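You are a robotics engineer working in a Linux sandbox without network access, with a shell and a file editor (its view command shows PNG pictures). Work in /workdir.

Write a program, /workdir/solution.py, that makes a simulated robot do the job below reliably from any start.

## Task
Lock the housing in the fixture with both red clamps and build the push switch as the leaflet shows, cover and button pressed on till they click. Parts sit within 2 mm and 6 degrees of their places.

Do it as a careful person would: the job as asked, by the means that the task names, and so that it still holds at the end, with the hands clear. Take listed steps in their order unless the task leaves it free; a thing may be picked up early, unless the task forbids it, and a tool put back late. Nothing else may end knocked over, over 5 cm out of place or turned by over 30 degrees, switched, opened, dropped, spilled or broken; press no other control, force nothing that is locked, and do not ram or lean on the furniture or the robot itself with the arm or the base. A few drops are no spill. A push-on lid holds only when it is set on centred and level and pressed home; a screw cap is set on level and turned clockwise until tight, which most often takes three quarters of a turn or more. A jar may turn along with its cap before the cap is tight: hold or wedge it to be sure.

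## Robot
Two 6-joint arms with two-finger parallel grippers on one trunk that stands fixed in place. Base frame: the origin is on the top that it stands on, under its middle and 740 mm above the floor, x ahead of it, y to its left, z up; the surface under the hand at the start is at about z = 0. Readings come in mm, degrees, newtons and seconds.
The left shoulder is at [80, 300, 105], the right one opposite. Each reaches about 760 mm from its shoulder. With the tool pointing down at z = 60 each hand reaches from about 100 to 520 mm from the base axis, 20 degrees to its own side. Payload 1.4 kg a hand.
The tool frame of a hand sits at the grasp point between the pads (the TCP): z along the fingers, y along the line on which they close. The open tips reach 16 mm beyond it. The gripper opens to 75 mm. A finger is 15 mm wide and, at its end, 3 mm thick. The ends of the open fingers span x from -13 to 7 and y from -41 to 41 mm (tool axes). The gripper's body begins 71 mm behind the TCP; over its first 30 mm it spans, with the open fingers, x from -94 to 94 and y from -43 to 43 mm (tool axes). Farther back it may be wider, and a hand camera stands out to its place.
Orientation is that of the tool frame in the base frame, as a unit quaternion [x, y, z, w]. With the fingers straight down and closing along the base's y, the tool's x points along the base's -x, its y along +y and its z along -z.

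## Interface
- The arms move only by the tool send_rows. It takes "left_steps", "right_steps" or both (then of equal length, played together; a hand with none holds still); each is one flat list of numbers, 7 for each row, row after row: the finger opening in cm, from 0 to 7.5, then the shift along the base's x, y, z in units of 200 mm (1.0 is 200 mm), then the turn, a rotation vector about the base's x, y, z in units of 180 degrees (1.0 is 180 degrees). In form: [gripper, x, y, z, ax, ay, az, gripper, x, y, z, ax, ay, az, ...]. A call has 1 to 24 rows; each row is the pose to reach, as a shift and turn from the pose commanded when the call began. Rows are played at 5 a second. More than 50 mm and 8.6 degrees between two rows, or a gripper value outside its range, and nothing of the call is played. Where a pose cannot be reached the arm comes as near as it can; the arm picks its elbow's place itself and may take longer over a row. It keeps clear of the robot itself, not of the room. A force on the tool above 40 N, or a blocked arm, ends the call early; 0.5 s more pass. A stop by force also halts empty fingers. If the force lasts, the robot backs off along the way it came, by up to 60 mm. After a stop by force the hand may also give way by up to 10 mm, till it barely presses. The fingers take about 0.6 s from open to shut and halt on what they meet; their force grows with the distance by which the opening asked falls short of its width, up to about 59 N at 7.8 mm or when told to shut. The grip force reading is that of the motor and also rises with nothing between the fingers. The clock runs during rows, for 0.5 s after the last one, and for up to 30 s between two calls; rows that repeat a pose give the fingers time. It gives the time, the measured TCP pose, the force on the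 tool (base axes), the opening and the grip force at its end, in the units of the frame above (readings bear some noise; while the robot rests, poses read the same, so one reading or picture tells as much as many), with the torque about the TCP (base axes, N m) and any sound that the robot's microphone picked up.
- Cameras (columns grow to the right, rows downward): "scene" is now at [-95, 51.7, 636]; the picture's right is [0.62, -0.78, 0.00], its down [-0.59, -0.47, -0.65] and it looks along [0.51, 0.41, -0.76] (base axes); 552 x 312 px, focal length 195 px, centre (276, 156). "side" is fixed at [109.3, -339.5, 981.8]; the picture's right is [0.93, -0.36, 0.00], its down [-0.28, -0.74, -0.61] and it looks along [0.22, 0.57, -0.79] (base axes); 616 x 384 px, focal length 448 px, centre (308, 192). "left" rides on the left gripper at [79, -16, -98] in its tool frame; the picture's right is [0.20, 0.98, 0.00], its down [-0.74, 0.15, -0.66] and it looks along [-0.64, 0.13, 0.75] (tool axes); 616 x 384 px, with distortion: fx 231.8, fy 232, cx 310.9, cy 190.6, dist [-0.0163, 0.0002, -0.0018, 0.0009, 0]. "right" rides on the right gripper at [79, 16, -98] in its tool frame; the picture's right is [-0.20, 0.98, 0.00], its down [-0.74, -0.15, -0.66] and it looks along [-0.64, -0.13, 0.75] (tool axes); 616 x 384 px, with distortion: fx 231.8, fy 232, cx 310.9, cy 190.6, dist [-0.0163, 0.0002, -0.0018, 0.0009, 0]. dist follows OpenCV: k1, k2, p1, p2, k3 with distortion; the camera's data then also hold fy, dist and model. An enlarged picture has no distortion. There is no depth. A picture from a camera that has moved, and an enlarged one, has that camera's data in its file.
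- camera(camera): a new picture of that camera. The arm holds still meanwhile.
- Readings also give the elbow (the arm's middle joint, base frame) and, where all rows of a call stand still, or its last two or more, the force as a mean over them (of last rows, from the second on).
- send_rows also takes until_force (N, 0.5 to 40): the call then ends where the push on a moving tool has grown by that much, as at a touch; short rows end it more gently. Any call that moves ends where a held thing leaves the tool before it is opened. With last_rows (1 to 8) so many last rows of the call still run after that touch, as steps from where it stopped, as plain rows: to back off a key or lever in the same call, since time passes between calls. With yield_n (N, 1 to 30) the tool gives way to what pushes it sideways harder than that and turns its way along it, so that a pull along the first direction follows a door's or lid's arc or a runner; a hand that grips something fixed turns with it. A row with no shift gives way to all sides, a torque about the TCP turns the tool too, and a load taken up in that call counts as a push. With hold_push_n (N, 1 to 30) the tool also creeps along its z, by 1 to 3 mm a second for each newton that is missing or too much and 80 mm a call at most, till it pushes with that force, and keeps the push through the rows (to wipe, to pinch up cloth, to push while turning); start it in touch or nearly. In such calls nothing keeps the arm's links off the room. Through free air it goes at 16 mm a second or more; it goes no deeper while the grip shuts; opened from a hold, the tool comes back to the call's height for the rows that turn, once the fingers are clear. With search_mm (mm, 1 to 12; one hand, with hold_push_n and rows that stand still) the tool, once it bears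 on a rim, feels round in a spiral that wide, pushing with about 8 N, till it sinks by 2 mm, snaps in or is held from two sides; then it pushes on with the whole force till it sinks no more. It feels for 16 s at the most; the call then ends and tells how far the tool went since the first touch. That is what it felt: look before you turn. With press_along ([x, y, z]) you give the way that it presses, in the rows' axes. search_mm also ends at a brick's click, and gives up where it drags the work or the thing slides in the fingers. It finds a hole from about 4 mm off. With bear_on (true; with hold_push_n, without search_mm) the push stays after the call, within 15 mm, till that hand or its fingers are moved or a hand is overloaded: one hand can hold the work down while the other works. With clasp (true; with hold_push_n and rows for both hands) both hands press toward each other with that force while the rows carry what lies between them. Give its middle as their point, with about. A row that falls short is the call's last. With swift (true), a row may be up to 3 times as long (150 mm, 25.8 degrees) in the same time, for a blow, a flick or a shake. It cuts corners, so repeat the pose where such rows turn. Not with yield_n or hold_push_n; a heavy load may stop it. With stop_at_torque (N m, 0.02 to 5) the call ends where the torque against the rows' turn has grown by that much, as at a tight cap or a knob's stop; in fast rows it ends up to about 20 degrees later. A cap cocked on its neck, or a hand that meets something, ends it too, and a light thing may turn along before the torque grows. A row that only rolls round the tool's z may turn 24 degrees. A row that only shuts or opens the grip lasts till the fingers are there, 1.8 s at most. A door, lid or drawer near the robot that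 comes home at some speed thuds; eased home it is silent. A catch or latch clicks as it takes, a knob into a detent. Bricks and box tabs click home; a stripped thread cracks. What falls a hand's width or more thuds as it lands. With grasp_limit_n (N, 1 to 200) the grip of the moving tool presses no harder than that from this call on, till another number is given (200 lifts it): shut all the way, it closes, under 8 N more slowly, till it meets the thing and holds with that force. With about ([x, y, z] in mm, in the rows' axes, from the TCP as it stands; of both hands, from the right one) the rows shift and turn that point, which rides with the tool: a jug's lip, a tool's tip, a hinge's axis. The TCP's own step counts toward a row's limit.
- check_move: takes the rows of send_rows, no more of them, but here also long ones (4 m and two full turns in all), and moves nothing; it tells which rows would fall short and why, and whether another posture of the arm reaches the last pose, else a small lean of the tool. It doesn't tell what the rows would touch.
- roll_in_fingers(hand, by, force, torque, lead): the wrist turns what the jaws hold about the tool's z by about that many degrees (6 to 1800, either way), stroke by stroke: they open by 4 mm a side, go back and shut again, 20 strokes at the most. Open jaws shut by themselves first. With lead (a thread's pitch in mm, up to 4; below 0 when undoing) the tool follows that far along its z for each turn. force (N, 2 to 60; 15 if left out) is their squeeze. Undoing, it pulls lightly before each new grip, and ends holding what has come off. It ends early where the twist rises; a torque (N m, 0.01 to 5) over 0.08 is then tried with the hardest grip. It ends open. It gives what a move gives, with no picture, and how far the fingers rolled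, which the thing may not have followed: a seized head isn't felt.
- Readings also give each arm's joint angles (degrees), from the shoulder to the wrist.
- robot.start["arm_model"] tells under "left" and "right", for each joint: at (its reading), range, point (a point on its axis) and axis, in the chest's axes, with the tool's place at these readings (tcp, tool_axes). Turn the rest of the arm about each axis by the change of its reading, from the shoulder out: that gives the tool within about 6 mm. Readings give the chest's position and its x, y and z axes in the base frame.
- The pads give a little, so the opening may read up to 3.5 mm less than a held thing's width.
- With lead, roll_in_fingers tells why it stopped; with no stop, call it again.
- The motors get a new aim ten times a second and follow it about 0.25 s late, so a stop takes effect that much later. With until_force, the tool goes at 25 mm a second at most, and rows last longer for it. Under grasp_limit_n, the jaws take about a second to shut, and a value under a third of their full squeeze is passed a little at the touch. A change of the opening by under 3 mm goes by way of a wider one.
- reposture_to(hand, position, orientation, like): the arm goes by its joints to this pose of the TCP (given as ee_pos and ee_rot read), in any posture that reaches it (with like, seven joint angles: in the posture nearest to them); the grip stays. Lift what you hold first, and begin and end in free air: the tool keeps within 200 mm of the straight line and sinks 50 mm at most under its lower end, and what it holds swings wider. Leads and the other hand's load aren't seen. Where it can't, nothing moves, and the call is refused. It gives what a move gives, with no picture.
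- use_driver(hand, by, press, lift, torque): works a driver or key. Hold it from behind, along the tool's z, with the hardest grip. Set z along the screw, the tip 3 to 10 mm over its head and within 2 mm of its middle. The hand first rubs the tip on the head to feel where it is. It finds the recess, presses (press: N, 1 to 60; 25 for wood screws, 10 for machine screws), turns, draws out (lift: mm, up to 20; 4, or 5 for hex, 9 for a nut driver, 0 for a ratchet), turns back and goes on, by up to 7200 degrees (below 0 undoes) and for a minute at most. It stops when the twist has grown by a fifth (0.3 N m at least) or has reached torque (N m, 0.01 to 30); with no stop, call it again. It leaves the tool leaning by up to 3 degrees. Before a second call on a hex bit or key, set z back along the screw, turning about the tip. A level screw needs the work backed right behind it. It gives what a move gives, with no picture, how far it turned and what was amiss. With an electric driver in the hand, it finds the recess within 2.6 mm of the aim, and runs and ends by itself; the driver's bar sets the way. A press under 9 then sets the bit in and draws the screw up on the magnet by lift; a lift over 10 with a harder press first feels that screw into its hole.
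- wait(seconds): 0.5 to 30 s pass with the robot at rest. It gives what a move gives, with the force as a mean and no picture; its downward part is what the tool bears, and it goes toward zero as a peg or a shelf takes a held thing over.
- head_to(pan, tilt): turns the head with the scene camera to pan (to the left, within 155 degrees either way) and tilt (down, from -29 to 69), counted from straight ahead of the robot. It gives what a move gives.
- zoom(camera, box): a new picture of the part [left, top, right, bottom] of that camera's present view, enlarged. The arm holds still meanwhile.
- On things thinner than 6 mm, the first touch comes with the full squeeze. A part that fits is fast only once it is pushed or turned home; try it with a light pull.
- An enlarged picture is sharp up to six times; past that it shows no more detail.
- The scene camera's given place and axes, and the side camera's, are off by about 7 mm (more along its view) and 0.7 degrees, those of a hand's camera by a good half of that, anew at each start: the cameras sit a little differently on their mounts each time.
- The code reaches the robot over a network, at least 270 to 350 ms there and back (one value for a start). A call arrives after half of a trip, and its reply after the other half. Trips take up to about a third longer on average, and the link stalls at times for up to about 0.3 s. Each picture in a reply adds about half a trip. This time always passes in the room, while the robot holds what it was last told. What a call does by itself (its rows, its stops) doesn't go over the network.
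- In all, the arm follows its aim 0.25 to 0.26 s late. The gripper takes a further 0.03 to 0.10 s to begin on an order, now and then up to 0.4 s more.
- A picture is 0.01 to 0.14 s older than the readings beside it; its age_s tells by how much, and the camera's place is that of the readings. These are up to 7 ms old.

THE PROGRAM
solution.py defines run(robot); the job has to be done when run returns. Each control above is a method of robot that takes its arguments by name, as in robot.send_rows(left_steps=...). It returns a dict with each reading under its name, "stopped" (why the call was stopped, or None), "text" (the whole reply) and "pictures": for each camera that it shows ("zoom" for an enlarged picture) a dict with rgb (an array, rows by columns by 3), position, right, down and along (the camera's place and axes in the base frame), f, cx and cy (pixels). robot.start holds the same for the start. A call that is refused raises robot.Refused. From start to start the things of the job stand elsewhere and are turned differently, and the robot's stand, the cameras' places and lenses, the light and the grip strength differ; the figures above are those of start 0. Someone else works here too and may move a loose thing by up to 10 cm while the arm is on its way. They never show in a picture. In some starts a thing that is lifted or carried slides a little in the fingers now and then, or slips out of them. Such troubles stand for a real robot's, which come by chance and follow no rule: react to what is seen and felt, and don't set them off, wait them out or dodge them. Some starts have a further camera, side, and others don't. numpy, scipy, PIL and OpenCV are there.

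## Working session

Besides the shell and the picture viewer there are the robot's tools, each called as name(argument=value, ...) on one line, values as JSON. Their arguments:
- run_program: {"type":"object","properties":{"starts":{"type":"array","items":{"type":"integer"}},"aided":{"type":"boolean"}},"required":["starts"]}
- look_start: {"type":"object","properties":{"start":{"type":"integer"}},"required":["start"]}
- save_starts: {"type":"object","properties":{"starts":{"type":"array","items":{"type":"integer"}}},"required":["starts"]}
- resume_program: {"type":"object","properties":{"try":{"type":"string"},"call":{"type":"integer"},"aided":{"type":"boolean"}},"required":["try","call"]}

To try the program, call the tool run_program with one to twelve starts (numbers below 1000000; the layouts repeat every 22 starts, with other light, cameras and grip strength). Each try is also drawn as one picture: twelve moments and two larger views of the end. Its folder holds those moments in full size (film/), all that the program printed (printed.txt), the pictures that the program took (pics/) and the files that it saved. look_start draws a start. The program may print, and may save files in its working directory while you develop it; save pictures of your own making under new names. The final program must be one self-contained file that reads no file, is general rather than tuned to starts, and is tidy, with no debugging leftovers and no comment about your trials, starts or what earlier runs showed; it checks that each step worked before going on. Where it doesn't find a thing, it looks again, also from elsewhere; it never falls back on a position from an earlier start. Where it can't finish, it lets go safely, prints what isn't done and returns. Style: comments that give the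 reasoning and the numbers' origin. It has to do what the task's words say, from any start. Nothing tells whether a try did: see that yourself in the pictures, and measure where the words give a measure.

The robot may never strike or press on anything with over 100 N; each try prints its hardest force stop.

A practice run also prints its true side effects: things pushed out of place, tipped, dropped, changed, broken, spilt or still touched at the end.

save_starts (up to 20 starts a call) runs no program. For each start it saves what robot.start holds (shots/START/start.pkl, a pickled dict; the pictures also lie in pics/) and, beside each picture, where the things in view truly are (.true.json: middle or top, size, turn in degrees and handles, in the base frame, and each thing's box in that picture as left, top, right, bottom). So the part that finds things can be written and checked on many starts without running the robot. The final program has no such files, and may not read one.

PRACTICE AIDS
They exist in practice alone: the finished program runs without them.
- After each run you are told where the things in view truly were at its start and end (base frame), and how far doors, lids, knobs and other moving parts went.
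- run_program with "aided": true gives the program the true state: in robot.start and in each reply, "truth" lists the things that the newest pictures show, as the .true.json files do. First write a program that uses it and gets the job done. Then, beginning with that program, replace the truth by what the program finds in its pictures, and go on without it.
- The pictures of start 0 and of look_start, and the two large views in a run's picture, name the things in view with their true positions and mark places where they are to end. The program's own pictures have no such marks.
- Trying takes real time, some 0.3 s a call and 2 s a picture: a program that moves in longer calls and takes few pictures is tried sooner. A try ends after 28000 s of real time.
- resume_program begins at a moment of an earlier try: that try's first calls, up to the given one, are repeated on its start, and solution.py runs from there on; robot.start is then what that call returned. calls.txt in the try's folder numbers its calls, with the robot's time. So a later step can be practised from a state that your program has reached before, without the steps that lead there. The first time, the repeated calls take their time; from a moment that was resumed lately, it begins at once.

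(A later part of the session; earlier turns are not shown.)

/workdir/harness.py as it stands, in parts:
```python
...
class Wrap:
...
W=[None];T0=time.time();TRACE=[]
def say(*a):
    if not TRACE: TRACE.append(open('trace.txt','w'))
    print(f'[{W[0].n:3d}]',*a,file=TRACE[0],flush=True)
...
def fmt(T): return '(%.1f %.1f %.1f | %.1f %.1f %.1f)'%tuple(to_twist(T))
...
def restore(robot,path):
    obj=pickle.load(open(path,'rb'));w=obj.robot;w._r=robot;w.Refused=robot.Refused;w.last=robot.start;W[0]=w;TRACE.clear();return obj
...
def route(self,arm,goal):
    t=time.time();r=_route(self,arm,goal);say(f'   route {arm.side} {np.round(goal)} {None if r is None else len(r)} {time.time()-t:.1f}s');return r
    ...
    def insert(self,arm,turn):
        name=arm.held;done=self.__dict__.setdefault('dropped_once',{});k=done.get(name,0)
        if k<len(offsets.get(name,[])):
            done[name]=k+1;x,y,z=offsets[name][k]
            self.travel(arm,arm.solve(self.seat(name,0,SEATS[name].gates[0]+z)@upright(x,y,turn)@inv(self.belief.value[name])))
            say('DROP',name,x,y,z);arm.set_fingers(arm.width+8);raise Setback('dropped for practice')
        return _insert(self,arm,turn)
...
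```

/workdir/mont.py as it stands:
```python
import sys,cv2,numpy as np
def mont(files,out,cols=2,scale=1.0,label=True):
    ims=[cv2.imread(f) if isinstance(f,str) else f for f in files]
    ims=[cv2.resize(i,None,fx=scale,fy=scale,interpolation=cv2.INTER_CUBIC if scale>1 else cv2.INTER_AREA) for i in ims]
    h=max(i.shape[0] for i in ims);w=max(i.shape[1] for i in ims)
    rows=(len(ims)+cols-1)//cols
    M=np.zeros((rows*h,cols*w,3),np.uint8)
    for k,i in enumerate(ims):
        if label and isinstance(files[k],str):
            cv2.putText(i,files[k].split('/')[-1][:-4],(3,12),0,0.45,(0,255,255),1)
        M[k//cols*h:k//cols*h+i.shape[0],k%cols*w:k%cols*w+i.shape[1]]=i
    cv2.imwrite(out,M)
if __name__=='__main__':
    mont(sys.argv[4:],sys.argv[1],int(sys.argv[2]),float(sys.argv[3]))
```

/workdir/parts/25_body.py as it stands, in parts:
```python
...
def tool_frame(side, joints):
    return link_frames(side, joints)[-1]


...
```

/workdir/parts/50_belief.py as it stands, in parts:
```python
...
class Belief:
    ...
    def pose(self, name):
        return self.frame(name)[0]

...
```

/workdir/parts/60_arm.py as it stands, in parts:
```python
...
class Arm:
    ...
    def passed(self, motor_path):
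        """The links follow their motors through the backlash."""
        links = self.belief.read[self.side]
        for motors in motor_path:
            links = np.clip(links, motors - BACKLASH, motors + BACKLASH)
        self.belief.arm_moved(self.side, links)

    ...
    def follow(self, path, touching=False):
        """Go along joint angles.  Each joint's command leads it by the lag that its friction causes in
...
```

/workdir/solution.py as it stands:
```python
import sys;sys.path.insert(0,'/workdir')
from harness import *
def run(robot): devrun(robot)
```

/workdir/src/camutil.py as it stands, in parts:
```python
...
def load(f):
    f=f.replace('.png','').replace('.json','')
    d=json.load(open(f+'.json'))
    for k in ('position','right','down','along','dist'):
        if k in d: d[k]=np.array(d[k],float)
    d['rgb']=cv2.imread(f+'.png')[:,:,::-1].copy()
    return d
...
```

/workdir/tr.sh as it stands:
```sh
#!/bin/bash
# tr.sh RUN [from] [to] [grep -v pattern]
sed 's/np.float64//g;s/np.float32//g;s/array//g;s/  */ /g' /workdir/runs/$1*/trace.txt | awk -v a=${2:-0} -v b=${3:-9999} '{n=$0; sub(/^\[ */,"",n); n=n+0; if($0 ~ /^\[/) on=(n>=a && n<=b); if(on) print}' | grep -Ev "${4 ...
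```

```bash
cd /workdir && awk -F'[][]' '$2+0>=139 && $2+0<=171' runs/055_start145/trace.txt | cut -c1-200 | grep -v -E "choice|stroke|inspect"; sed -n 138,172p runs/055_start145/calls.txt | cut -c1-200; ls runs/055_start145/film; W=200 ./tr.sh 045_start57 167 200; W=200 ./tr.sh 049_start79 167 200
```

```text
[139]    fit fixture sup 0.77 mer 0.76 L2492 f477 off (1.2 0.4 0.6 | 0.0 -0.3 -0.2) sig 1.9 0.5 0.4s
[139]    fit housing sup 0.59 mer 0.54 L2297 f477 off (-0.7 0.3 -0.6 | 0.2 0.3 -0.0) sig 0.6 0.3 0.1s
[139]    fit contact unit sup 0.73 mer 0.73 L641 f477 off (0.1 0.4 -1.1 | -0.5 -0.2 0.2) sig 2.1 1.2 0.2s
[139] seat contact unit (-0.1 0.3 -0.2 | -0.4 -0.2 0.2)
[139] ADVANCE orange terminal clock 284.1
[139]    route left [ 17.  61. -55. -38.  -2.  76.] 2 0.4s
[142]    fit orange terminal sup 0.81 mer 0.71 L1532 f959 off (12.9 -5.6 2.3 | 0.6 0.3 0.0) sig 4.8 1.1 0.1s
[144] SETBACK something is in the left arm's way 
[145] ADVANCE orange terminal clock 311.1
[145]    route left [ 11.  62. -58. -47.   1. -15.] 2 0.0s
[148]    fit orange terminal sup 0.09 mer 0.08 L1643 f781 off (-0.7 -0.6 -2.8 | 0.1 -0.1 0.3) sig 4.1 1.0 0.7s
[148] SETBACK the orange terminal is not where it was 
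[148] ADVANCE orange terminal clock 323.7
[148] FIND orange terminal
[148]    route left [ 18.  60. -61. -18.  -2.  85.] 2 0.1s
[151] FOUND orange terminal (634.6 401.9 11.1 | -47.8 80.6 48.4)
[151] ADVANCE orange terminal clock 335.9
[151]    route left [ 15.  48. -29. -52.  -2. 108.] 2 0.0s
[154] SETBACK something is in the left arm's way 
[154] ADVANCE orange terminal clock 347.2
[154]    route left [  6.  60. -55. -37.   2. -60.] 2 0.1s
[158]    fit orange terminal sup 0.16 mer 0.09 L1341 f840 off (-0.0 -10.5 -1.5 | -1.6 1.5 -0.3) sig 4.5 1.4 0.7s
[158] SETBACK the orange terminal is not where it was 
[158] ADVANCE orange terminal clock 362.7
[158] FIND orange terminal
[159] FOUND orange terminal (660.6 387.7 11.0 | -50.4 79.8 50.9)
[159] ADVANCE orange terminal clock 362.7
[159]    route left [ 14.  53. -37. -59.  -3.  60.] 3 0.1s
[164] SETBACK something is in the left arm's way 
[164] ADVANCE orange terminal clock 385.4
[164]    route left [  14.   42.    1. -103.   -4.   94.] 1 0.0s
[166]    fit orange terminal sup 0.72 mer 0.68 L1617 f1030 off (1.6 7.8 -5.5 | 0.4 -0.6 -0.3) sig 4.6 1.4 0.2s
[168]    fit orange terminal sup 0.68 mer 0.68 L1413 f1184 off (-0.4 0.4 -0.1 | -0.0 0.2 -0.1) sig 1.6 0.5 0.2s
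[170] raked (1.0 -3.4 5.0 | 1.9 0.6 -0.1) -1.6 (669.9 390.7 31.5 | -103.3 79.7 -48.9) (669.9 390.7 31.5 | -103.3 79.7 -48.9)
[171] ADVANCE orange terminal clock 401.7
[171] FIND orange terminal
[171]    route left [ 17.  24.  -1. -43.  -3.  83.] 2 0.1s
138 284.1 s send_rows
139 284.4 s zoom
140 297.8 s send_rows
141 303.2 s send_rows
142 303.6 s zoom
143 306.5 s send_rows
144 307.9 s send_rows
145 311.1 s send_rows
146 318.7 s send_rows
147 323.7 s send_rows
148 324.0 s zoom
149 330.7 s send_rows
150 335.9 s send_rows
151 336.3 s zoom
152 344.2 s send_rows
153 345.6 s send_rows
154 347.2 s send_rows
155 355.9 s send_rows
156 361.5 s send_rows
157 362.7 s send_rows
158 363.0 s zoom
159 364.2 s zoom
160 375.6 s send_rows
161 381.2 s send_rows
162 382.2 s send_rows
163 383.6 s send_rows
164 385.4 s send_rows
165 391.3 s send_rows
166 391.6 s zoom
167 393.3 s send_rows
168 393.6 s zoom
169 395.4 s send_rows
170 400.1 s send_rows
171 401.7 s send_rows
172 404.8 s send_rows
00_0s.png
01_45s.png
02_73s.png
03_120s.png
04_171s.png
05_245s.png
06_319s.png
07_448s.png
08_616s.png
09_803s.png
10_895s.png
11_998s.png
[167] seat contact unit (0.0 0.3 0.2 | -0.4 -0.3 -0.1)
[167] ADVANCE orange terminal clock 423.0
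[167] choice orange terminal 15.6 ('left', '(0.0 8.7 30.5 | 97.5 97.5 -45.5)', '(0.0 0.0 0.0 | 0.0 0.0 0.0)', (42.0))
[167] stroke orange terminal -4.815414156459525 ('left', '(659.7 440.0 38.2 | -111.0 106.0 -22.8)', ([ 18., 62., -54., -39., -2., 76.]), ([-98.67, -35.91, 0. ]), ([23.07, -7.8 , 24.9 ]))
[172] SETBACK something is in the left arm's way 
[173] ADVANCE orange terminal clock 444.9
[173] choice orange terminal 15.6 ('left', '(0.0 8.7 30.5 | 97.5 97.5 -45.5)', '(0.0 0.0 0.0 | 0.0 0.0 0.0)', (42.0))
[173] stroke orange terminal -4.489904570609721 ('left', '(673.4 432.5 39.0 | 4.8 140.6 12.4)', ([ 11., 63., -55., -48., 1., -15.]), ([-105., 0., 0.]), ([ 19.79, -21.07, 27.21]))
[176] SETBACK the orange terminal is not where it was 
[177] ADVANCE orange terminal clock 461.1
[179] ADVANCE orange terminal clock 465.9
[179] choice orange terminal 13.2 ('left', '(0.0 7.3 31.7 | 104.1 104.1 -37.9)', '(0.0 0.0 0.0 | 0.0 0.0 0.0)', (42.0))
[182] SETBACK the orange terminal is not where it was 
[183] ADVANCE orange terminal clock 480.0
[185] ADVANCE orange terminal clock 485.8
[185] choice orange terminal 14.2 ('left', '(-0.0 2.0 29.9 | 122.0 -122.0 10.7)', '(-0.5 1.9 0.2 | 9.7 1.3 13.9)', (50.0))
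[185] stroke orange terminal -4.411153438273316 ('left', '(651.1 420.1 39.2 | -146.2 77.9 -22.4)', ([ 16., 63., -58., -25., -1., 108.]), ([-105., 0., 0.]), ([ 16.16, -24.62, 24.66]))
[187] SETBACK something is in the left arm's way 
[188] ADVANCE orange terminal clock 496.1
[188] choice orange terminal 15.2 ('left', '(-5.7 -0.0 29.3 | 0.0 150.0 0.0)', '(0.4 0.8 0.0 | 4.4 -1.3 -16.3)', (58.0))
[188] stroke orange terminal -4.270291601719751 ('left', '(647.9 426.7 39.4 | -75.4 130.8 -12.5)', ([ 16., 65., -62., -33., -2., 45.]), ([-105., 0., 0.]), ([ 21.38, -19.75, 26.05]))
[193] SETBACK SVD did not converge in Linear Least Squares Traceback (most recent call last):
 File "/workdir/parts/90_job.py", line 89, in insist
 action()
 ~~~~~~^^
 File "/workdir/parts/90_job.py", line 103, in <lambda>
 if not self.insist(lambda: self.advance(name), lambda: name in self.fitted, 24):
 ~~~~~~~~~~~~^^^^^^
 File "/workdir/harness.py", line 73, in advance
 return _advance(self,name)
 File "/workdir/parts/90_job.py", line 40, in advance
 self.fetch(name)
 ~~~~~~~~~~^^^^^^
 File "/workdir/parts/90_job.py", line 48, in fetch
 self.rake(stroke[1], name, *stroke[2:])
 ~~~~~~~~~^^^^^^^^^^^^^^^^^^^^^^^^^^^^^^
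 File "/workdir/parts/85_handling.py", line 135, in rake
 arm.follow([arm.solve(tool)] + [raised(shift(*t * move) @ tool, -depth) for t in np.linspace(0, 1, 16)], touching=True)
 ~~~~~~^^^^^^^^^^^^^^^^^^^^^^^^^^^^^^^^^
 File "/workdir/parts/85_handling.py", line 113, in raised
 return arm.solve(T) - height * (arm.dip(tip) if height > 0 else arm.sink(arm.solve(T)))
 ~~~~~~~~^^^^^^^^^^^^^^
 File "/workdir/parts/60_arm.py", line 211, in sink
 return np.r_[0, np.linalg.lstsq((moved - tip).T, (0, 0, -1), rcond=None)[0], 0, 0, 0]
 ~~~~~~~~~~~~~~~^^^^^^^^^^^^^^^^^^^^^^^^^^^^^^^^^^^^^^^^^
 x, resids, rank, s = _umath_linalg.lstsq(a, b, rcond,
 ~~~~~~~~~~~~~~~~~~~^^^^^^^^^^^^^
 signature=signature)
 ^^^^^^^^^^^^^^^^^^^^
 raise LinAlgError("SVD did not converge in Linear Least Squares")
numpy.linalg.LinAlgError: SVD did not converge in Linear Least Squares

[193] ADVANCE orange terminal clock 509.4
[193] choice orange terminal 15.9 ('left', '(-0.0 5.7 30.0 | 110.4 -110.4 29.6)', '(-0.4 0.8 0.0 | 4.4 1.3 16.3)', (50.0))
[193] stroke orange terminal -4.246695497785897 ('left', '(652.4 419.7 39.0 | 67.9 138.6 25.4)', ([ 7., 60., -52., -39., 3., -60.]), ([-105., 0., 0.]), ([ 15.79, -23.43, 25.58]))
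[196] SETBACK the orange terminal is not where it was 
[196] ADVANCE orange terminal clock 523.8
[197] ADVANCE orange terminal clock 523.8
[197] choice orange terminal 15.9 ('left', '(-0.0 5.7 30.0 | 110.4 -110.4 29.6)', '(-0.4 0.8 0.0 | 4.4 1.3 16.3)', (50.0))
[197] stroke orange terminal -3.6798696475233355 ('left', '(641.0 415.5 34.8 | -107.5 78.4 -45.5)', ([ 17., 39., 8., -102., -4., 93.]), ([-105., 0., 0.]), ([ 12.92, -22.97, 25.78]))
[167] seat contact unit (-0.1 0.4 -0.1 | -0.2 -0.4 0.2)
[167] ADVANCE orange terminal clock 442.4
[167] choice orange terminal 15.7 ('left', '(0.0 8.7 30.5 | 97.5 97.5 -45.5)', '(0.0 0.0 0.0 | 0.0 0.0 0.0)', (42.0))
[167] stroke orange terminal -4.805942475453326 ('left', '(661.6 439.1 38.2 | -110.9 106.1 -22.8)', ([ 17., 63., -54., -39., -3., 76.]), ([-98.67, -35.91, 0. ]), ([23.08, -7.81, 24.9 ]))
[175] raked (-3.7 -23.6 3.9 | 4.9 0.0 -1.4) 1.4 (670.4 442.8 38.2 | -110.9 106.1 -22.8) (670.4 442.8 38.2 | -110.9 106.1 -22.8)
[176] ADVANCE orange terminal clock 479.5
[177] ADVANCE orange terminal clock 479.5
[177] choice orange terminal 11.9 ('left', '(0.0 5.7 32.3 | 110.4 110.4 -29.6)', '(0.0 0.0 0.0 | 0.0 0.0 0.0)', (42.0))
[188] closed 21.0 22.0 22.0
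[190] ADVANCE orange terminal clock 506.0
[197] ADVANCE orange terminal clock 524.3
[197] choice orange terminal 1.5 ('left', '(2.0 -0.0 32.2 | -179.3 0.0 15.7)', '(0.0 0.0 0.0 | 0.0 0.0 0.0)', (48.0))
```

View /workdir/runs/055_start145/film.png

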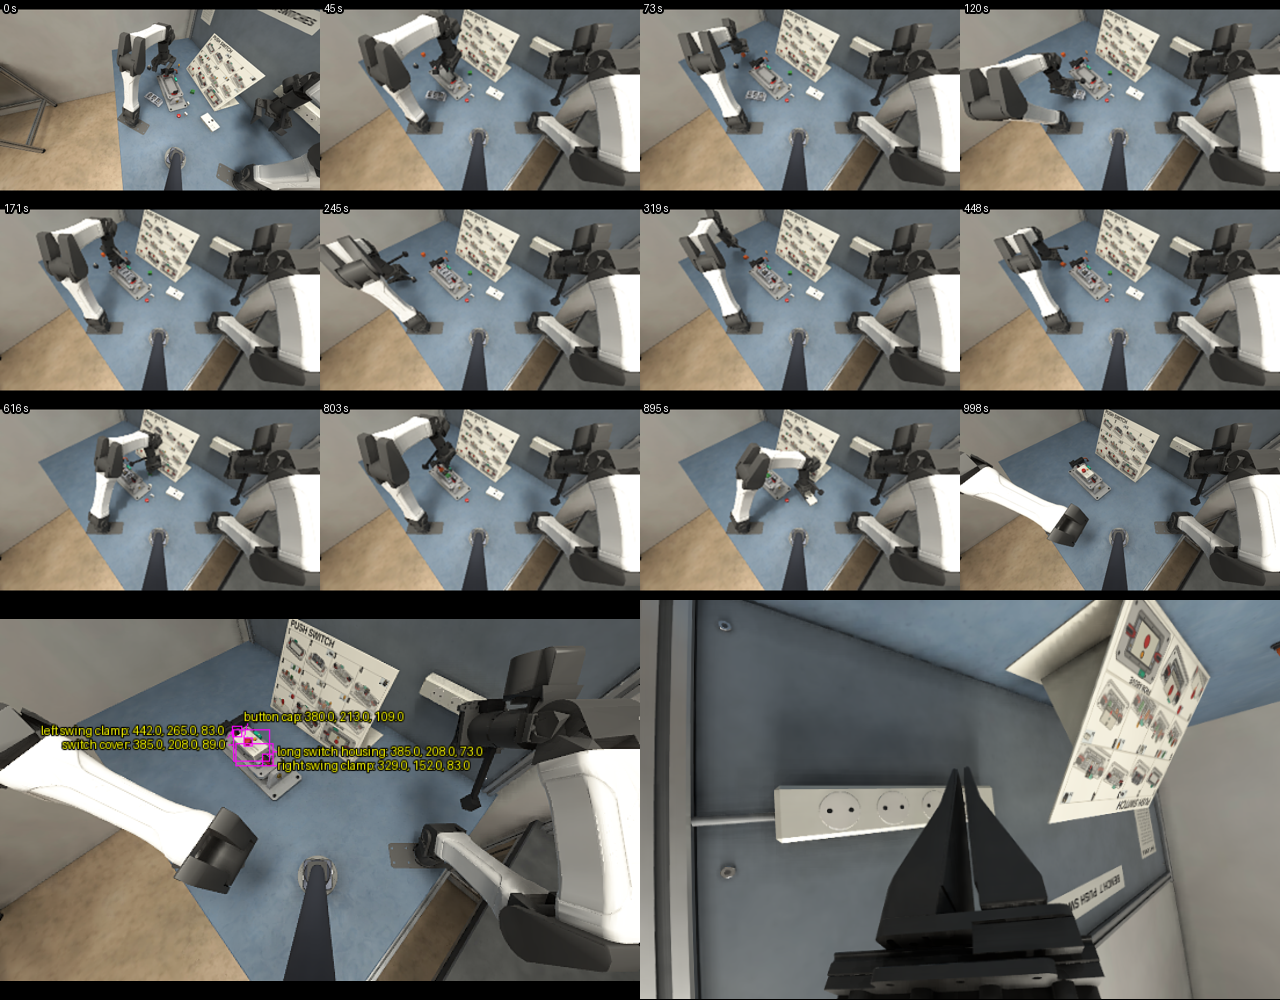

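```bash
cd /workdir && cat build.py && python3 build.py dev 'runs/055_start145/cp_139.pkl' && cat solution.py && sed -n 1,75p parts/25_body.py
```

```text
# build.py final|dev [cp path]  -> solution.py
import sys,glob,re,ast
def final():
    src=open('/workdir/head.txt').read()
    for f in sorted(glob.glob('/workdir/parts/*.py')):
        t=open(f).read().strip('\n')
        t='\n'.join(l for l in t.split('\n') if not re.match(r'\s*say\(',l))
        src+=('' if src.endswith('"""\n') else '\n\n')+t+'\n'
    ast.parse(src);return src
if sys.argv[1]=='final': s=final()
else: s="import sys;sys.path.insert(0,'/workdir')\nfrom harness import *\ndef run(robot): devrun(robot%s)\n"%(','+repr(__import__('os').path.abspath(glob.glob(sys.argv[2])[0])) if len(sys.argv)>2 else '')
open(sys.argv[3] if len(sys.argv)>3 else '/workdir/solution.py','w').write(s)
import sys;sys.path.insert(0,'/workdir')
from harness import *
def run(robot): devrun(robot,'/workdir/runs/055_start145/cp_139.pkl')
# ======================================================================================
# The robot's build.  Lengths are those of robot.start["arm_model"]; joints count from the upright
# upper arm, the level forearm and the hand that points straight down.
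# ======================================================================================

SIDES = {"left": 1, "right": -1}
OTHER = {"left": "right", "right": "left"}
UPPER_ARM, FOREARM, WRIST = 264.0, (245.0, 60.0), 74.0
TOOL_OFFSET = np.array([44.0, 0.0, 166.3])          # from the wrist to the TCP, in tool axes
DOWN = np.diag([-1.0, 1.0, -1.0])
JOINT_AXES = (2, 1, 1, 1, 0, 2)
# The ranges less 2 degrees; shoulder and elbow also keep the arm well away from its singular postures.
JOINT_LOW = np.array([-148, -52, -67, -178, -88, -118.0])
JOINT_HIGH = np.array([148, 118, 85, -2, 88, 118.0])
STRETCHED = -45                                     # from this elbow angle on, only 18 mm of reach are left
FOLDED = np.array([0, -44, 22, -22, 0, 0.0])        # the hand is then 220 mm up, close to its shoulder
TIP = 15.4                                          # the fingertips lie this far beyond the TCP
FULL_OPENING = 75.0


def shoulder(side):
    return np.array([60.0, 300.0 * SIDES[side], 105.0])


def reach_of(points):
    """Level distance from the nearer shoulder."""
    return np.min([np.linalg.norm((points - shoulder(side))[..., :2], axis=-1) for side in SIDES], 0)


def link_frames(side, joints):
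    """Frames of the six links and of the tool, for one set of joint angles or an array of them."""
    angles = np.radians(np.asarray(joints, float))
    origins = (shoulder(side), (20, 0, 0), (0, 0, UPPER_ARM), (FOREARM[0], 0, FOREARM[1]), (0, 0, -WRIST), (0, 0, 0))
    frames, T = [], np.eye(4)
    for j, (axis, origin) in enumerate(zip(JOINT_AXES, origins)):
        a, b = (axis + 1) % 3, (axis + 2) % 3
        step = np.tile(pose(None, origin), angles.shape[:-1] + (1, 1))
        step[..., a, a] = step[..., b, b] = np.cos(angles[..., j])
        step[..., b, a] = np.sin(angles[..., j])
        step[..., a, b] = -step[..., b, a]
        T = T @ step
        frames.append(T)
    return frames + [T @ pose(DOWN, DOWN @ TOOL_OFFSET)]


def tool_frame(side, joints):
    return link_frames(side, joints)[-1]


def joints_at(side, T):
    """Joint angles (elbow up) for one tool pose or an array of them.  Where it is too far, the arm
    is stretched toward it, which puts the elbow beyond its range."""
    R = T[..., :3, :3]
    w = T[..., :3, 3] - R @ TOOL_OFFSET - shoulder(side)
    heading = np.arctan2(w[..., 1], w[..., 0])
    c, s = np.cos(heading)[..., None], np.sin(heading)[..., None]
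    M = R @ DOWN
    ahead, aside = c * M[..., 0, :] + s * M[..., 1, :], c * M[..., 1, :] - s * M[..., 0, :]
    pitch = np.arctan2(ahead[..., 2], M[..., 2, 2])
    r = np.hypot(w[..., 0], w[..., 1]) + WRIST * np.sin(pitch) - 20
    z = w[..., 2] + WRIST * np.cos(pitch)
    fore = np.hypot(*FOREARM)
    span = np.clip(np.hypot(r, z), 20, UPPER_ARM + fore - 1e-6)
    lean = np.pi / 2 - np.arctan2(z, r) - np.arccos((span ** 2 + UPPER_ARM ** 2 - fore ** 2) / (2 * span * UPPER_ARM))
    elbow = (np.pi / 2 + np.arctan2(FOREARM[1], FOREARM[0])
             - np.arccos((UPPER_ARM ** 2 + fore ** 2 - span ** 2) / (2 * UPPER_ARM * fore)))
    return np.degrees(np.stack([heading, lean, elbow, pitch - lean - elbow, np.arcsin(np.clip(-aside[..., 2], -1, 1)),
                                np.arctan2(aside[..., 0], aside[..., 1])], -1))


def joint_room(joints):
    """Degrees left to the nearest end of a joint."""
    return np.minimum(joints - JOINT_LOW, JOINT_HIGH - joints).min(-1)
```

```bash
cd /workdir && cat > solution.py <<'EOF'
import sys;sys.path.insert(0,'/workdir')
from harness import *
def run(robot):
    job=restore(robot,'/workdir/runs/055_start145/cp_139.pkl');arm=job.arms['left'];name='orange terminal'
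    np.set_printoptions(precision=1,suppress=True,linewidth=200)
    _send=Arm.send
    def send(self,commands,**o):
        m=_send(self,commands,**o)
        say('send',len(commands),'cmd',self.command,'err',m-self.command,'mm',(tool_frame('left',m)-tool_frame('left',self.command))[:3,3],'F',np.array(W[0].last['left_wrist_force']));return m
    Arm.send=send
    def go(q):
        try: arm.follow(q)
        except Setback as e: say('SETBACK',e)
        for _ in range(3): arm.passed([arm.send([arm.command]*4)])
    arm.grip=0
    q=np.array([17.,56,-55,-38,-2,76])
    go(job.route(arm,q))
    go([q+(0,5,-9,4,0,0)])
    go([q+(0,-5,10,-5,0,0)])
    go([np.array([15.,43,-29,-52,-2,108])])
    go([q])
    go([np.array([6.,55,-55,-37,2,-60])])
    go([np.array([14.,48,-37,-59,-3,60])])
EOF
```

```text
(no output)
```

resume_program(try="055_start145", call=139)

```text
start 145: the program ran to its end; ended at 364 s after 32 calls; force stops 0; side effects: none; picture: runs/057_start145/film.png
truly, at the start (base frame, mm): long switch housing middle [261.0, 273.0, 11.0], turned 79.0 degrees; orange mains terminal middle [632.0, 439.0, 13.0], turned 55.0 degrees; green load terminal middle [445.0, 64.0, 13.0], turned -176.0 degrees; contact unit middle [513.0, 465.0, 20.0], turned 78.0 degrees; cord grip middle [335.0, 57.0, 12.0], turned 49.0 degrees; cord grip middle [257.0, 42.0, 12.0], turned -114.0 degrees; pilot lamp middle [652.0, 258.0, 16.0], turned -75.0 degrees; switch cover middle [276.0, -102.0, 10.0], turned -123.0 degrees; button cap middle [229.0, 75.0, 8.0], turned 125.0 degrees; left swing clamp middle [442.0, 270.0, 83.0], turned to 0.0 degrees (shut 90.0, open 0.0); right swing clamp middle [324.0, 152.0, 83.0], turned to 0.0 degrees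 (shut 90.0, open 0.0); leaflet middle [582.0, -25.0, 133.0], turned -134.0 degrees
truly, at the end (base frame, mm): long switch housing middle [386.0, 209.0, 73.0], turned -135.0 degrees; orange mains terminal middle [632.0, 439.0, 13.0], turned 55.0 degrees; green load terminal middle [445.0, 64.0, 13.0], turned -176.0 degrees; contact unit middle [381.0, 214.0, 89.0], turned -135.0 degrees; cord grip middle [335.0, 57.0, 12.0], turned 49.0 degrees; cord grip middle [257.0, 42.0, 12.0], turned -114.0 degrees; pilot lamp middle [652.0, 258.0, 16.0], turned -75.0 degrees; switch cover middle [276.0, -102.0, 10.0], turned -123.0 degrees; button cap middle [229.0, 75.0, 8.0], turned 125.0 degrees; left swing clamp middle [442.0, 265.0, 83.0], turned to 90.0 degrees (shut 90.0, open 0.0); right swing clamp middle [329.0, 152.0, 83.0], turned to 90.0 degrees (shut 90.0, open 0.0); leaflet middle [582.0, -25.0, 133.0], turned -134.0 degrees
truly, parts that move: left swing clamp turns from 90 (shut) to 0 (open) degrees: 0 at the start, 0 to 90 on the way, 90 at the end; right swing clamp turns from 90 (shut) to 0 (open) degrees: 0 at the start, 0 to 90 on the way, 90 at the end
```

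```bash
cd /workdir && d=$(ls -d runs/057* | tail -1); cat $d/trace.txt | cut -c1-200
```

```text
[139]    route left [ 17.  56. -55. -38.  -2.  76.] 2 0.2s
[141] send 47 cmd [ 18.1  58.6 -58.7 -33.3  -2.4  78.1] err [-0.2 -0.  -2.2  1.5  0.6 -0.4] mm [-0.   0.3 10.6] F [2.2 0.5 2.4]
[142] send 4 cmd [ 18.1  58.6 -58.7 -33.3  -2.4  78.1] err [-0.1 -0.6  0.2  0.7  0.6 -0.4] mm [-2.9 -0.6  3.4] F [-9.3 -3.5 -1.8]
[143] send 4 cmd [ 18.1  58.6 -58.7 -33.3  -2.4  78.1] err [-0.1 -0.5 -0.   0.8  0.6 -0.4] mm [-2.8 -0.5  3.5] F [-9.5 -4.2 -1.4]
[144] send 4 cmd [ 18.1  58.6 -58.7 -33.3  -2.4  78.1] err [-0.1 -0.5 -0.2  0.9  0.5 -0.4] mm [-2.8 -0.4  3.6] F [-9.3 -3.1 -1.3]
[145] send 6 cmd [ 17.3  63.6 -67.7 -28.   -0.9  77.1] err [ 0.3  0.  -0.1 -0.1 -0.6  0.5] mm [0.3 1.9 1. ] F [5.2 1.9 1. ]
[146] send 4 cmd [ 17.3  63.6 -67.7 -28.   -0.9  77.1] err [ 0.3 -0.2  0.7 -0.2 -0.6  0.5] mm [-1.   1.4 -1.8] F [3.6 1.9 1.6]
[147] send 4 cmd [ 17.3  63.6 -67.7 -28.   -0.9  77.1] err [ 0.3 -0.7  1.8 -0.9 -0.6  0.4] mm [-1.   1.3 -1.9] F [5.1 1.9 1.6]
[148] send 4 cmd [ 17.3  63.6 -67.7 -28.   -0.9  77.1] err [ 0.3 -0.7  1.9 -1.  -0.6  0.4] mm [-1.   1.2 -2. ] F [5.2 1.9 2.5]
[149] send 10 cmd [ 17.3  51.6 -47.3 -38.3  -2.4  77.3] err [0.2 0.7 0.1 0.2 0.6 0.2] mm [-1.6  4.  -8.5] F [-9.6 -2.2 -4.2]
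[150] send 4 cmd [ 17.3  51.6 -47.3 -38.3  -2.4  77.3] err [ 0.3  0.5  0.  -0.2  0.5  0.2] mm [-0.   4.4 -5. ] F [-8.1 -2.5 -3.3]
[151] send 4 cmd [ 17.3  51.6 -47.3 -38.3  -2.4  77.3] err [ 0.2  0.5 -0.1 -0.1  0.5  0.2] mm [ 0.1  4.3 -4.7] F [-7.4 -2.  -2.6]
[152] send 4 cmd [ 17.3  51.6 -47.3 -38.3  -2.4  77.3] err [ 0.2  0.6 -0.3 -0.   0.5  0.2] mm [ 0.2  4.2 -4.5] F [-7.8 -1.5 -3.4]
[153] send 8 cmd [ 15.3  43.8 -31.4 -47.2  -0.9 110.1] err [ 0.2  1.7 -0.6  0.7 -0.6 -0.6] mm [ -0.7   0.6 -14.7] F [8.1 3.5 1.3]
[154] send 4 cmd [ 15.3  43.8 -31.4 -47.2  -0.9 110.1] err [ 0.2  1.7 -0.7  0.7 -0.6 -0.3] mm [ -0.5   0.5 -14.5] F [8.2 2.7 0.5]
[155] send 4 cmd [ 15.3  43.8 -31.4 -47.2  -0.9 110.1] err [ 0.2  1.7 -0.7  0.7 -0.6 -0.3] mm [ -0.5   0.5 -14.3] F [7.4 1.5 0.1]
[156] send 4 cmd [ 15.3  43.8 -31.4 -47.2  -0.9 110.1] err [ 0.2  1.7 -0.7  0.7 -0.6 -0.3] mm [ -0.5   0.4 -14.2] F [6.9 2.5 0.3]
[157] send 10 cmd [ 18.1  58.4 -58.4 -32.1  -2.4  77.1] err [-0.3 -1.  -1.  -0.7  0.7  0.3] mm [ 5.3  0.8 18.2] F [ 2.  -0.5  2.6]
[158] send 4 cmd [ 18.1  58.4 -58.4 -32.1  -2.4  77.1] err [-0.3 -1.  -0.7 -0.7  0.7  0.3] mm [ 4.4  0.4 15.6] F [ 0.9 -0.9  3.6]
[159] send 4 cmd [ 18.1  58.4 -58.4 -32.1  -2.4  77.1] err [-0.3 -1.2 -0.3 -0.9  0.8  0.3] mm [ 4.3  0.5 15.3] F [ 1.  -0.9  2.5]
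[160] send 4 cmd [ 18.1  58.4 -58.4 -32.1  -2.4  77.1] err [-0.3 -0.7 -1.2 -0.2  0.8  0.3] mm [ 4.2  0.5 15. ] F [ 0.3 -1.   2. ]
[163] send 57 cmd [  6.3  55.5 -57.3 -31.1   3.1 -58.9] err [ 0.4  1.4  0.3 -0.7 -0.8  0.3] mm [  1.4   1.9 -15.2] F [ 4.6  1.2 -1.6]
[164] send 4 cmd [  6.3  55.5 -57.3 -31.1   3.1 -58.9] err [ 0.4  1.4  0.3 -0.7 -0.8  0.3] mm [  1.4   1.7 -15. ] F [ 3.7  1.2 -1.1]
[165] send 4 cmd [  6.3  55.5 -57.3 -31.1   3.1 -58.9] err [ 0.4  1.2  0.7 -0.9 -0.8  0.3] mm [  1.4   1.6 -14.7] F [ 4.8  1.  -1.3]
[166] send 4 cmd [  6.3  55.5 -57.3 -31.1   3.1 -58.9] err [ 0.3  0.9  1.2 -1.3 -0.8  0.4] mm [  1.3   1.3 -14.4] F [ 4.6  1.2 -0.5]
[168] send 40 cmd [ 15.1  48.5 -39.6 -54.2  -3.4  62.1] err [-0.3  1.8 -0.8  0.9  0.8 -0.5] mm [ -0.2  -0.9 -16.7] F [13.9  2.   2.1]
[169] send 4 cmd [ 15.1  48.5 -39.6 -54.2  -3.4  62.1] err [-0.3  1.7 -0.5  0.5  0.5 -0.5] mm [  0.1  -1.4 -16.3] F [7.6 1.8 1.1]
[170] send 4 cmd [ 15.1  48.5 -39.6 -54.2  -3.4  62.1] err [-0.3  1.8 -0.8  0.8  0.5 -0.6] mm [ -0.   -1.3 -16.2] F [7.9 2.3 1. ]
[171] send 4 cmd [ 15.1  48.5 -39.6 -54.2  -3.4  62.1] err [-0.3  1.8 -0.9  0.9  0.5 -0.5] mm [  0.1  -1.5 -16. ] F [ 8.4  1.4 -0.7]
```

```bash
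cd /workdir && cat parts/50_belief.py; cat > h11.py <<'EOF'
from lib import *
import harness,time,glob
class Dummy: n=0
harness.W[0]=Dummy();harness.TRACE.append(sys.stdout)
np.set_printoptions(linewidth=200,suppress=True,precision=2)
for c in (139,145,148,151,154,159,164,171,173):
    job=pickle.load(open(f'runs/055_start145/cp_{c}.pkl','rb'));arm=job.arms['left']
    print(c,fmt(job.pose('orange terminal')),fmt(job.pose('lamp')),fmt(job.pose('fixture')),'tool',fmt(arm.T));print('    ',job.belief.value['left'],arm.lag[:,1:4].ravel(),arm.command-job.belief.read['left'])
EOF
python3 h11.py; grep -E "FOUND" runs/055_start145/trace.txt | head -12; python3 mont.py v/a.png 3 0.7 runs/055_start145/fits/{142,148,158,166,168}.jpg
```

```text
# ======================================================================================
# What the robot believes.  One Kalman filter holds the arms' errors, the cameras' mounts and the
# poses of all things, so each picture both places what it shows and calibrates the arm that took it.
# ======================================================================================

# Rough masses of the links as (link, middle of mass, kg); only the pattern of their moments counts.
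MASSES = ((1, (0, 0, 130), 1.2), (2, (130, 0, 50), 0.9), (3, (20, 0, -50), 0.4), (4, (0, 0, -20), 0.4), (5, (-10, 0, -70), 0.7))
DRIFT = spread(1.8, 1.8, 1.8, 0.5, 0.5, 0.5)        # what offsets and sag leave unexplained at the tool


def error_terms(side, joints):
    """True less read joint angles are this matrix times the arm's errors: an offset for each joint,
    and a sag in proportion to the moment of gravity (N m) for the second to fifth."""
    frames = link_frames(side, joints)
    terms = np.tile(np.eye(6, 10), np.shape(joints)[:-1] + (1, 1))
    for j in range(1, 5):
        axis = frames[j][..., :3, JOINT_AXES[j]]
        for link, middle, mass in MASSES[j - 1:]:
            lever = (frames[link] @ (*middle, 1))[..., :3] - frames[j][..., :3, 3]
            terms[..., j, 5 + j] += 0.00981 * mass * (lever[..., 0] * axis[..., 1] - lever[..., 1] * axis[..., 0])
    return terms


def level_spread(T, along, up, lean, turn):
    """Covariance, in its own frame, of a thing at T whose errors are told in level axes."""
    A = adjoint(inv(pose(T[:3, :3])))
    return A @ spread(along, along, up, lean, lean, turn) @ A.T


class Belief:
    """A tree of frames.  Each has a pose in its parent and an uncertain twist in its own axes."""

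    def __init__(self):
        self.P = np.zeros((0, 0))
        self.rows, self.value, self.parent = {}, {}, {}
        self.read = {}          # each arm's joint angles as read, and the head's pose as given

    def put(self, name, value, covariance, parent=None):
        if name not in self.rows:
            self.rows[name] = slice(len(self.P), len(self.P) + len(covariance))
            self.P = np.pad(self.P, (0, len(covariance)))
        rows = self.rows[name]
        self.P[rows] = self.P[:, rows] = 0
        self.P[rows, rows] = covariance
        self.value[name], self.parent[name] = value, parent

    def add_arm(self, side, joints, camera):
        self.read[side] = joints
        self.put(side, np.zeros(10), spread(1.2, 1.8, 1.8, 2.5, 2, 2, 0.15, 0.3, 0.5, 0.5))
        self.put(side + " tool", np.eye(4), DRIFT, side)
        self.put(side + " camera", camera, spread(3, 3, 4, 0.4, 0.4, 0.4), side + " tool")

    def loosen(self, name, covariance):
        self.P[self.rows[name], self.rows[name]] += covariance

    def arm_moved(self, side, joints):
        """The drift of one posture tells little of another 60 degrees away, and each move adds to it."""
        travel = norm(joints - self.read[side])
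        keep = np.exp(-travel / 60 - 0.01 * min(travel, 1))
        self.read[side], name = joints, side + " tool"
        self.value[name] = from_twist(keep * to_twist(self.value[name]))
        self.P[self.rows[name]] *= keep
        self.P[:, self.rows[name]] *= keep
        self.loosen(name, (1 - keep ** 2) * DRIFT)

    def bias(self, side, joints):
        return error_terms(side, joints) @ self.value[side]

    def frame(self, name):
        """Pose in the base frame, and how its twist depends on the filter's state."""
        J = np.zeros((6, len(self.P)))
        if name in (None, "head"):
            return self.read.get(name, np.eye(4)), J
        if name in SIDES:
            terms = error_terms(name, self.read[name])
            *links, T = link_frames(name, self.read[name] + terms @ self.value[name])
            turns = np.array([adjoint(inv(T) @ link)[:, 3 + axis] for link, axis in zip(links, JOINT_AXES)])
            J[:, self.rows[name]] = turns.T @ terms
            return T, J
        T, J = self.frame(self.parent[name])
        J = adjoint(inv(self.value[name])) @ J
        J[:, self.rows[name]] = np.eye(6)
        return T @ self.value[name], J

    def pose(self, name):
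        return self.frame(name)[0]

    def relative(self, origin, name):
        (A, JA), (B, JB) = self.frame(origin), self.frame(name)
        T = inv(A) @ B
        return T, JB - adjoint(inv(T)) @ JA

    def doubt(self, origin, name):
        """Covariance of a frame's twist as seen from another."""
        J = self.relative(origin, name)[1]
        return J @ self.P @ J.T

    def attach(self, name, parent):
        """From now on the frame rides with another parent."""
        self.value[name], J = self.relative(parent, name)
        self.parent[name] = parent
        A = np.eye(len(self.P))
        A[self.rows[name]] = J
        self.P = A @ self.P @ A.T

    def observe(self, origin, name, T, information, pull, floor):
        """Take in that a frame lies at T (base frame) if the origin is where it is believed to be.
        The floor is the covariance of the error that no amount of information removes."""
        J = self.relative(origin, name)[1]
        pull = pull + information @ to_twist(inv(self.pose(name)) @ T)
        gain = self.P @ J.T @ np.linalg.inv(np.eye(6) + information @ (J @ self.P @ J.T + floor))
        change = gain @ pull
        self.P -= gain @ information @ J @ self.P
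        self.P = (self.P + self.P.T) / 2
        for key, rows in self.rows.items():
            self.value[key] = self.value[key] + change[rows] if key in SIDES else self.value[key] @ from_twist(change[rows])
139 (648.9 426.7 -0.0 | 0.0 -0.0 54.0) (664.8 251.6 -0.0 | 0.0 0.0 3.2) (394.3 208.8 -0.2 | -0.1 0.0 -135.6) tool (385.5 212.6 129.3 | -160.2 -65.4 -24.5)
     [-0.69 -4.34  2.08 -5.19 -0.29 -1.6   0.22  0.13 -0.12  0.27] [-1.18 -0.84 -0.6   0.96  0.57  0.71] [ 0.19 -0.81 -1.3   0.8  -0.41  0.18]
145 (656.9 430.6 0.0 | 0.0 0.0 54.1) (666.6 252.1 -0.0 | 0.0 0.0 3.3) (395.0 209.0 -0.2 | -0.1 0.0 -135.6) tool (649.1 443.5 54.9 | -112.1 106.2 -23.1)
     [-0.61 -4.16  2.25 -5.05 -0.32 -1.73  0.22  0.03 -0.17  0.18] [-1.18 -0.84 -0.6   0.96  0.57  0.71] [ 0.34 -0.39  0.26  0.49 -0.38 -0.31]
148 (656.9 430.6 0.0 | 0.0 0.0 54.1) (666.6 252.1 -0.0 | 0.0 0.0 3.3) (395.0 209.0 -0.2 | -0.1 0.0 -135.6) tool (682.2 431.4 73.7 | 4.7 137.2 13.4)
     [-0.61 -4.16  2.25 -5.05 -0.32 -1.73  0.22  0.03 -0.17  0.18] [-1.18 -0.25 -0.82  0.87  0.57  0.71] [-0.43  0.4   1.99 -1.83  0.75 -0.47]
151 (634.6 401.9 11.1 | -47.8 80.6 48.4) (666.5 252.3 -0.0 | 0.0 0.0 3.3) (395.1 209.0 -0.2 | -0.1 0.0 -135.6) tool (617.0 429.7 76.0 | -127.2 102.6 -17.5)
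     [-0.61 -4.23  2.38 -5.05 -0.32 -1.74  0.24  0.   -0.17  0.18] [-1.18 -0.25 -0.82  0.53  0.57  0.71] [ 0.53 -0.83  2.94 -0.81 -0.96  0.54]
154 (634.6 401.9 11.1 | -47.8 80.6 48.4) (666.5 252.3 -0.0 | 0.0 0.0 3.3) (395.1 209.0 -0.2 | -0.1 0.0 -135.6) tool (657.8 410.6 97.4 | -137.1 74.5 -34.3)
     [-0.61 -4.23  2.38 -5.05 -0.32 -1.74  0.24  0.   -0.17  0.18] [-1.18 -0.25 -0.82  0.53  0.57  0.71] [-0.57  0.32 -0.67  0.83  0.67 -0.58]
159 (660.6 387.7 11.0 | -50.4 79.8 50.9) (666.5 252.3 -0.0 | 0.0 0.0 3.3) (395.1 208.9 -0.2 | -0.1 0.0 -135.6) tool (662.5 409.6 74.7 | 67.2 134.2 27.6)
     [-0.61 -4.24  2.37 -5.05 -0.32 -1.74  0.24  0.01 -0.18  0.18] [-1.18 -0.1  -0.77  0.74  0.57  0.71] [ 0.35  1.46  0.34 -0.58 -0.56 -0.41]
164 (660.6 387.7 11.0 | -50.4 79.8 50.9) (666.5 252.3 -0.0 | 0.0 0.0 3.3) (395.1 208.9 -0.2 | -0.1 0.0 -135.6) tool (678.8 402.3 98.2 | -83.9 113.1 -24.9)
     [-0.61 -4.24  2.37 -5.05 -0.32 -1.74  0.24  0.01 -0.18  0.18] [-1.18 -0.1  -0.77  0.74  0.57  0.71] [ 0.28  0.97 -0.73  0.68 -0.41  0.32]
171 (550.6 386.7 11.1 | -50.2 79.7 50.7) (667.1 251.6 -0.0 | 0.0 0.0 3.3) (395.4 208.6 -0.2 | -0.1 0.1 -135.6) tool (571.5 390.7 62.5 | -98.7 77.1 -52.3)
     [-0.67 -4.01  2.39 -4.87 -0.28 -1.61  0.23 -0.06 -0.13  0.19] [-1.31 -0.1  -0.85  0.74  0.63  0.71] [ 0.28 -1.16 -0.26  0.31 -0.2  -0.09]
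173 (557.1 388.9 11.0 | -47.8 80.1 48.4) (667.1 251.7 -0.0 | 0.0 0.0 3.3) (395.4 208.6 -0.2 | -0.1 0.1 -135.6) tool (504.8 386.0 77.8 | -125.8 105.4 -18.3)
     [-0.67 -4.    2.37 -4.87 -0.28 -1.61  0.23 -0.06 -0.13  0.19] [-1.31 -0.1  -0.85  0.75  0.63  0.71] [ 0.28  0.75 -0.47  0.56  0.75 -0.57]
[ 41] FOUND housing (264.3 278.2 -0.0 | -0.0 0.0 79.4)
[ 43] FOUND contact unit (525.6 456.0 -0.0 | -0.0 0.0 77.4)
[ 45] FOUND first cord grip (343.4 66.0 -0.0 | 0.0 0.0 49.2)
[ 47] FOUND second cord grip (266.7 52.2 0.0 | 0.0 0.0 65.2)
[151] FOUND orange terminal (634.6 401.9 11.1 | -47.8 80.6 48.4)
[159] FOUND orange terminal (660.6 387.7 11.0 | -50.4 79.8 50.9)
[173] FOUND orange terminal (557.1 388.9 11.0 | -47.8 80.1 48.4)
[182] FOUND orange terminal (546.5 397.6 11.0 | -49.0 79.5 49.8)
[190] FOUND orange terminal (538.5 397.7 11.0 | -49.7 79.4 50.2)
[199] FOUND orange terminal (514.1 449.3 11.0 | -46.1 81.0 47.1)
[218] FOUND orange terminal (488.4 408.6 11.0 | -90.1 52.4 91.1)
```

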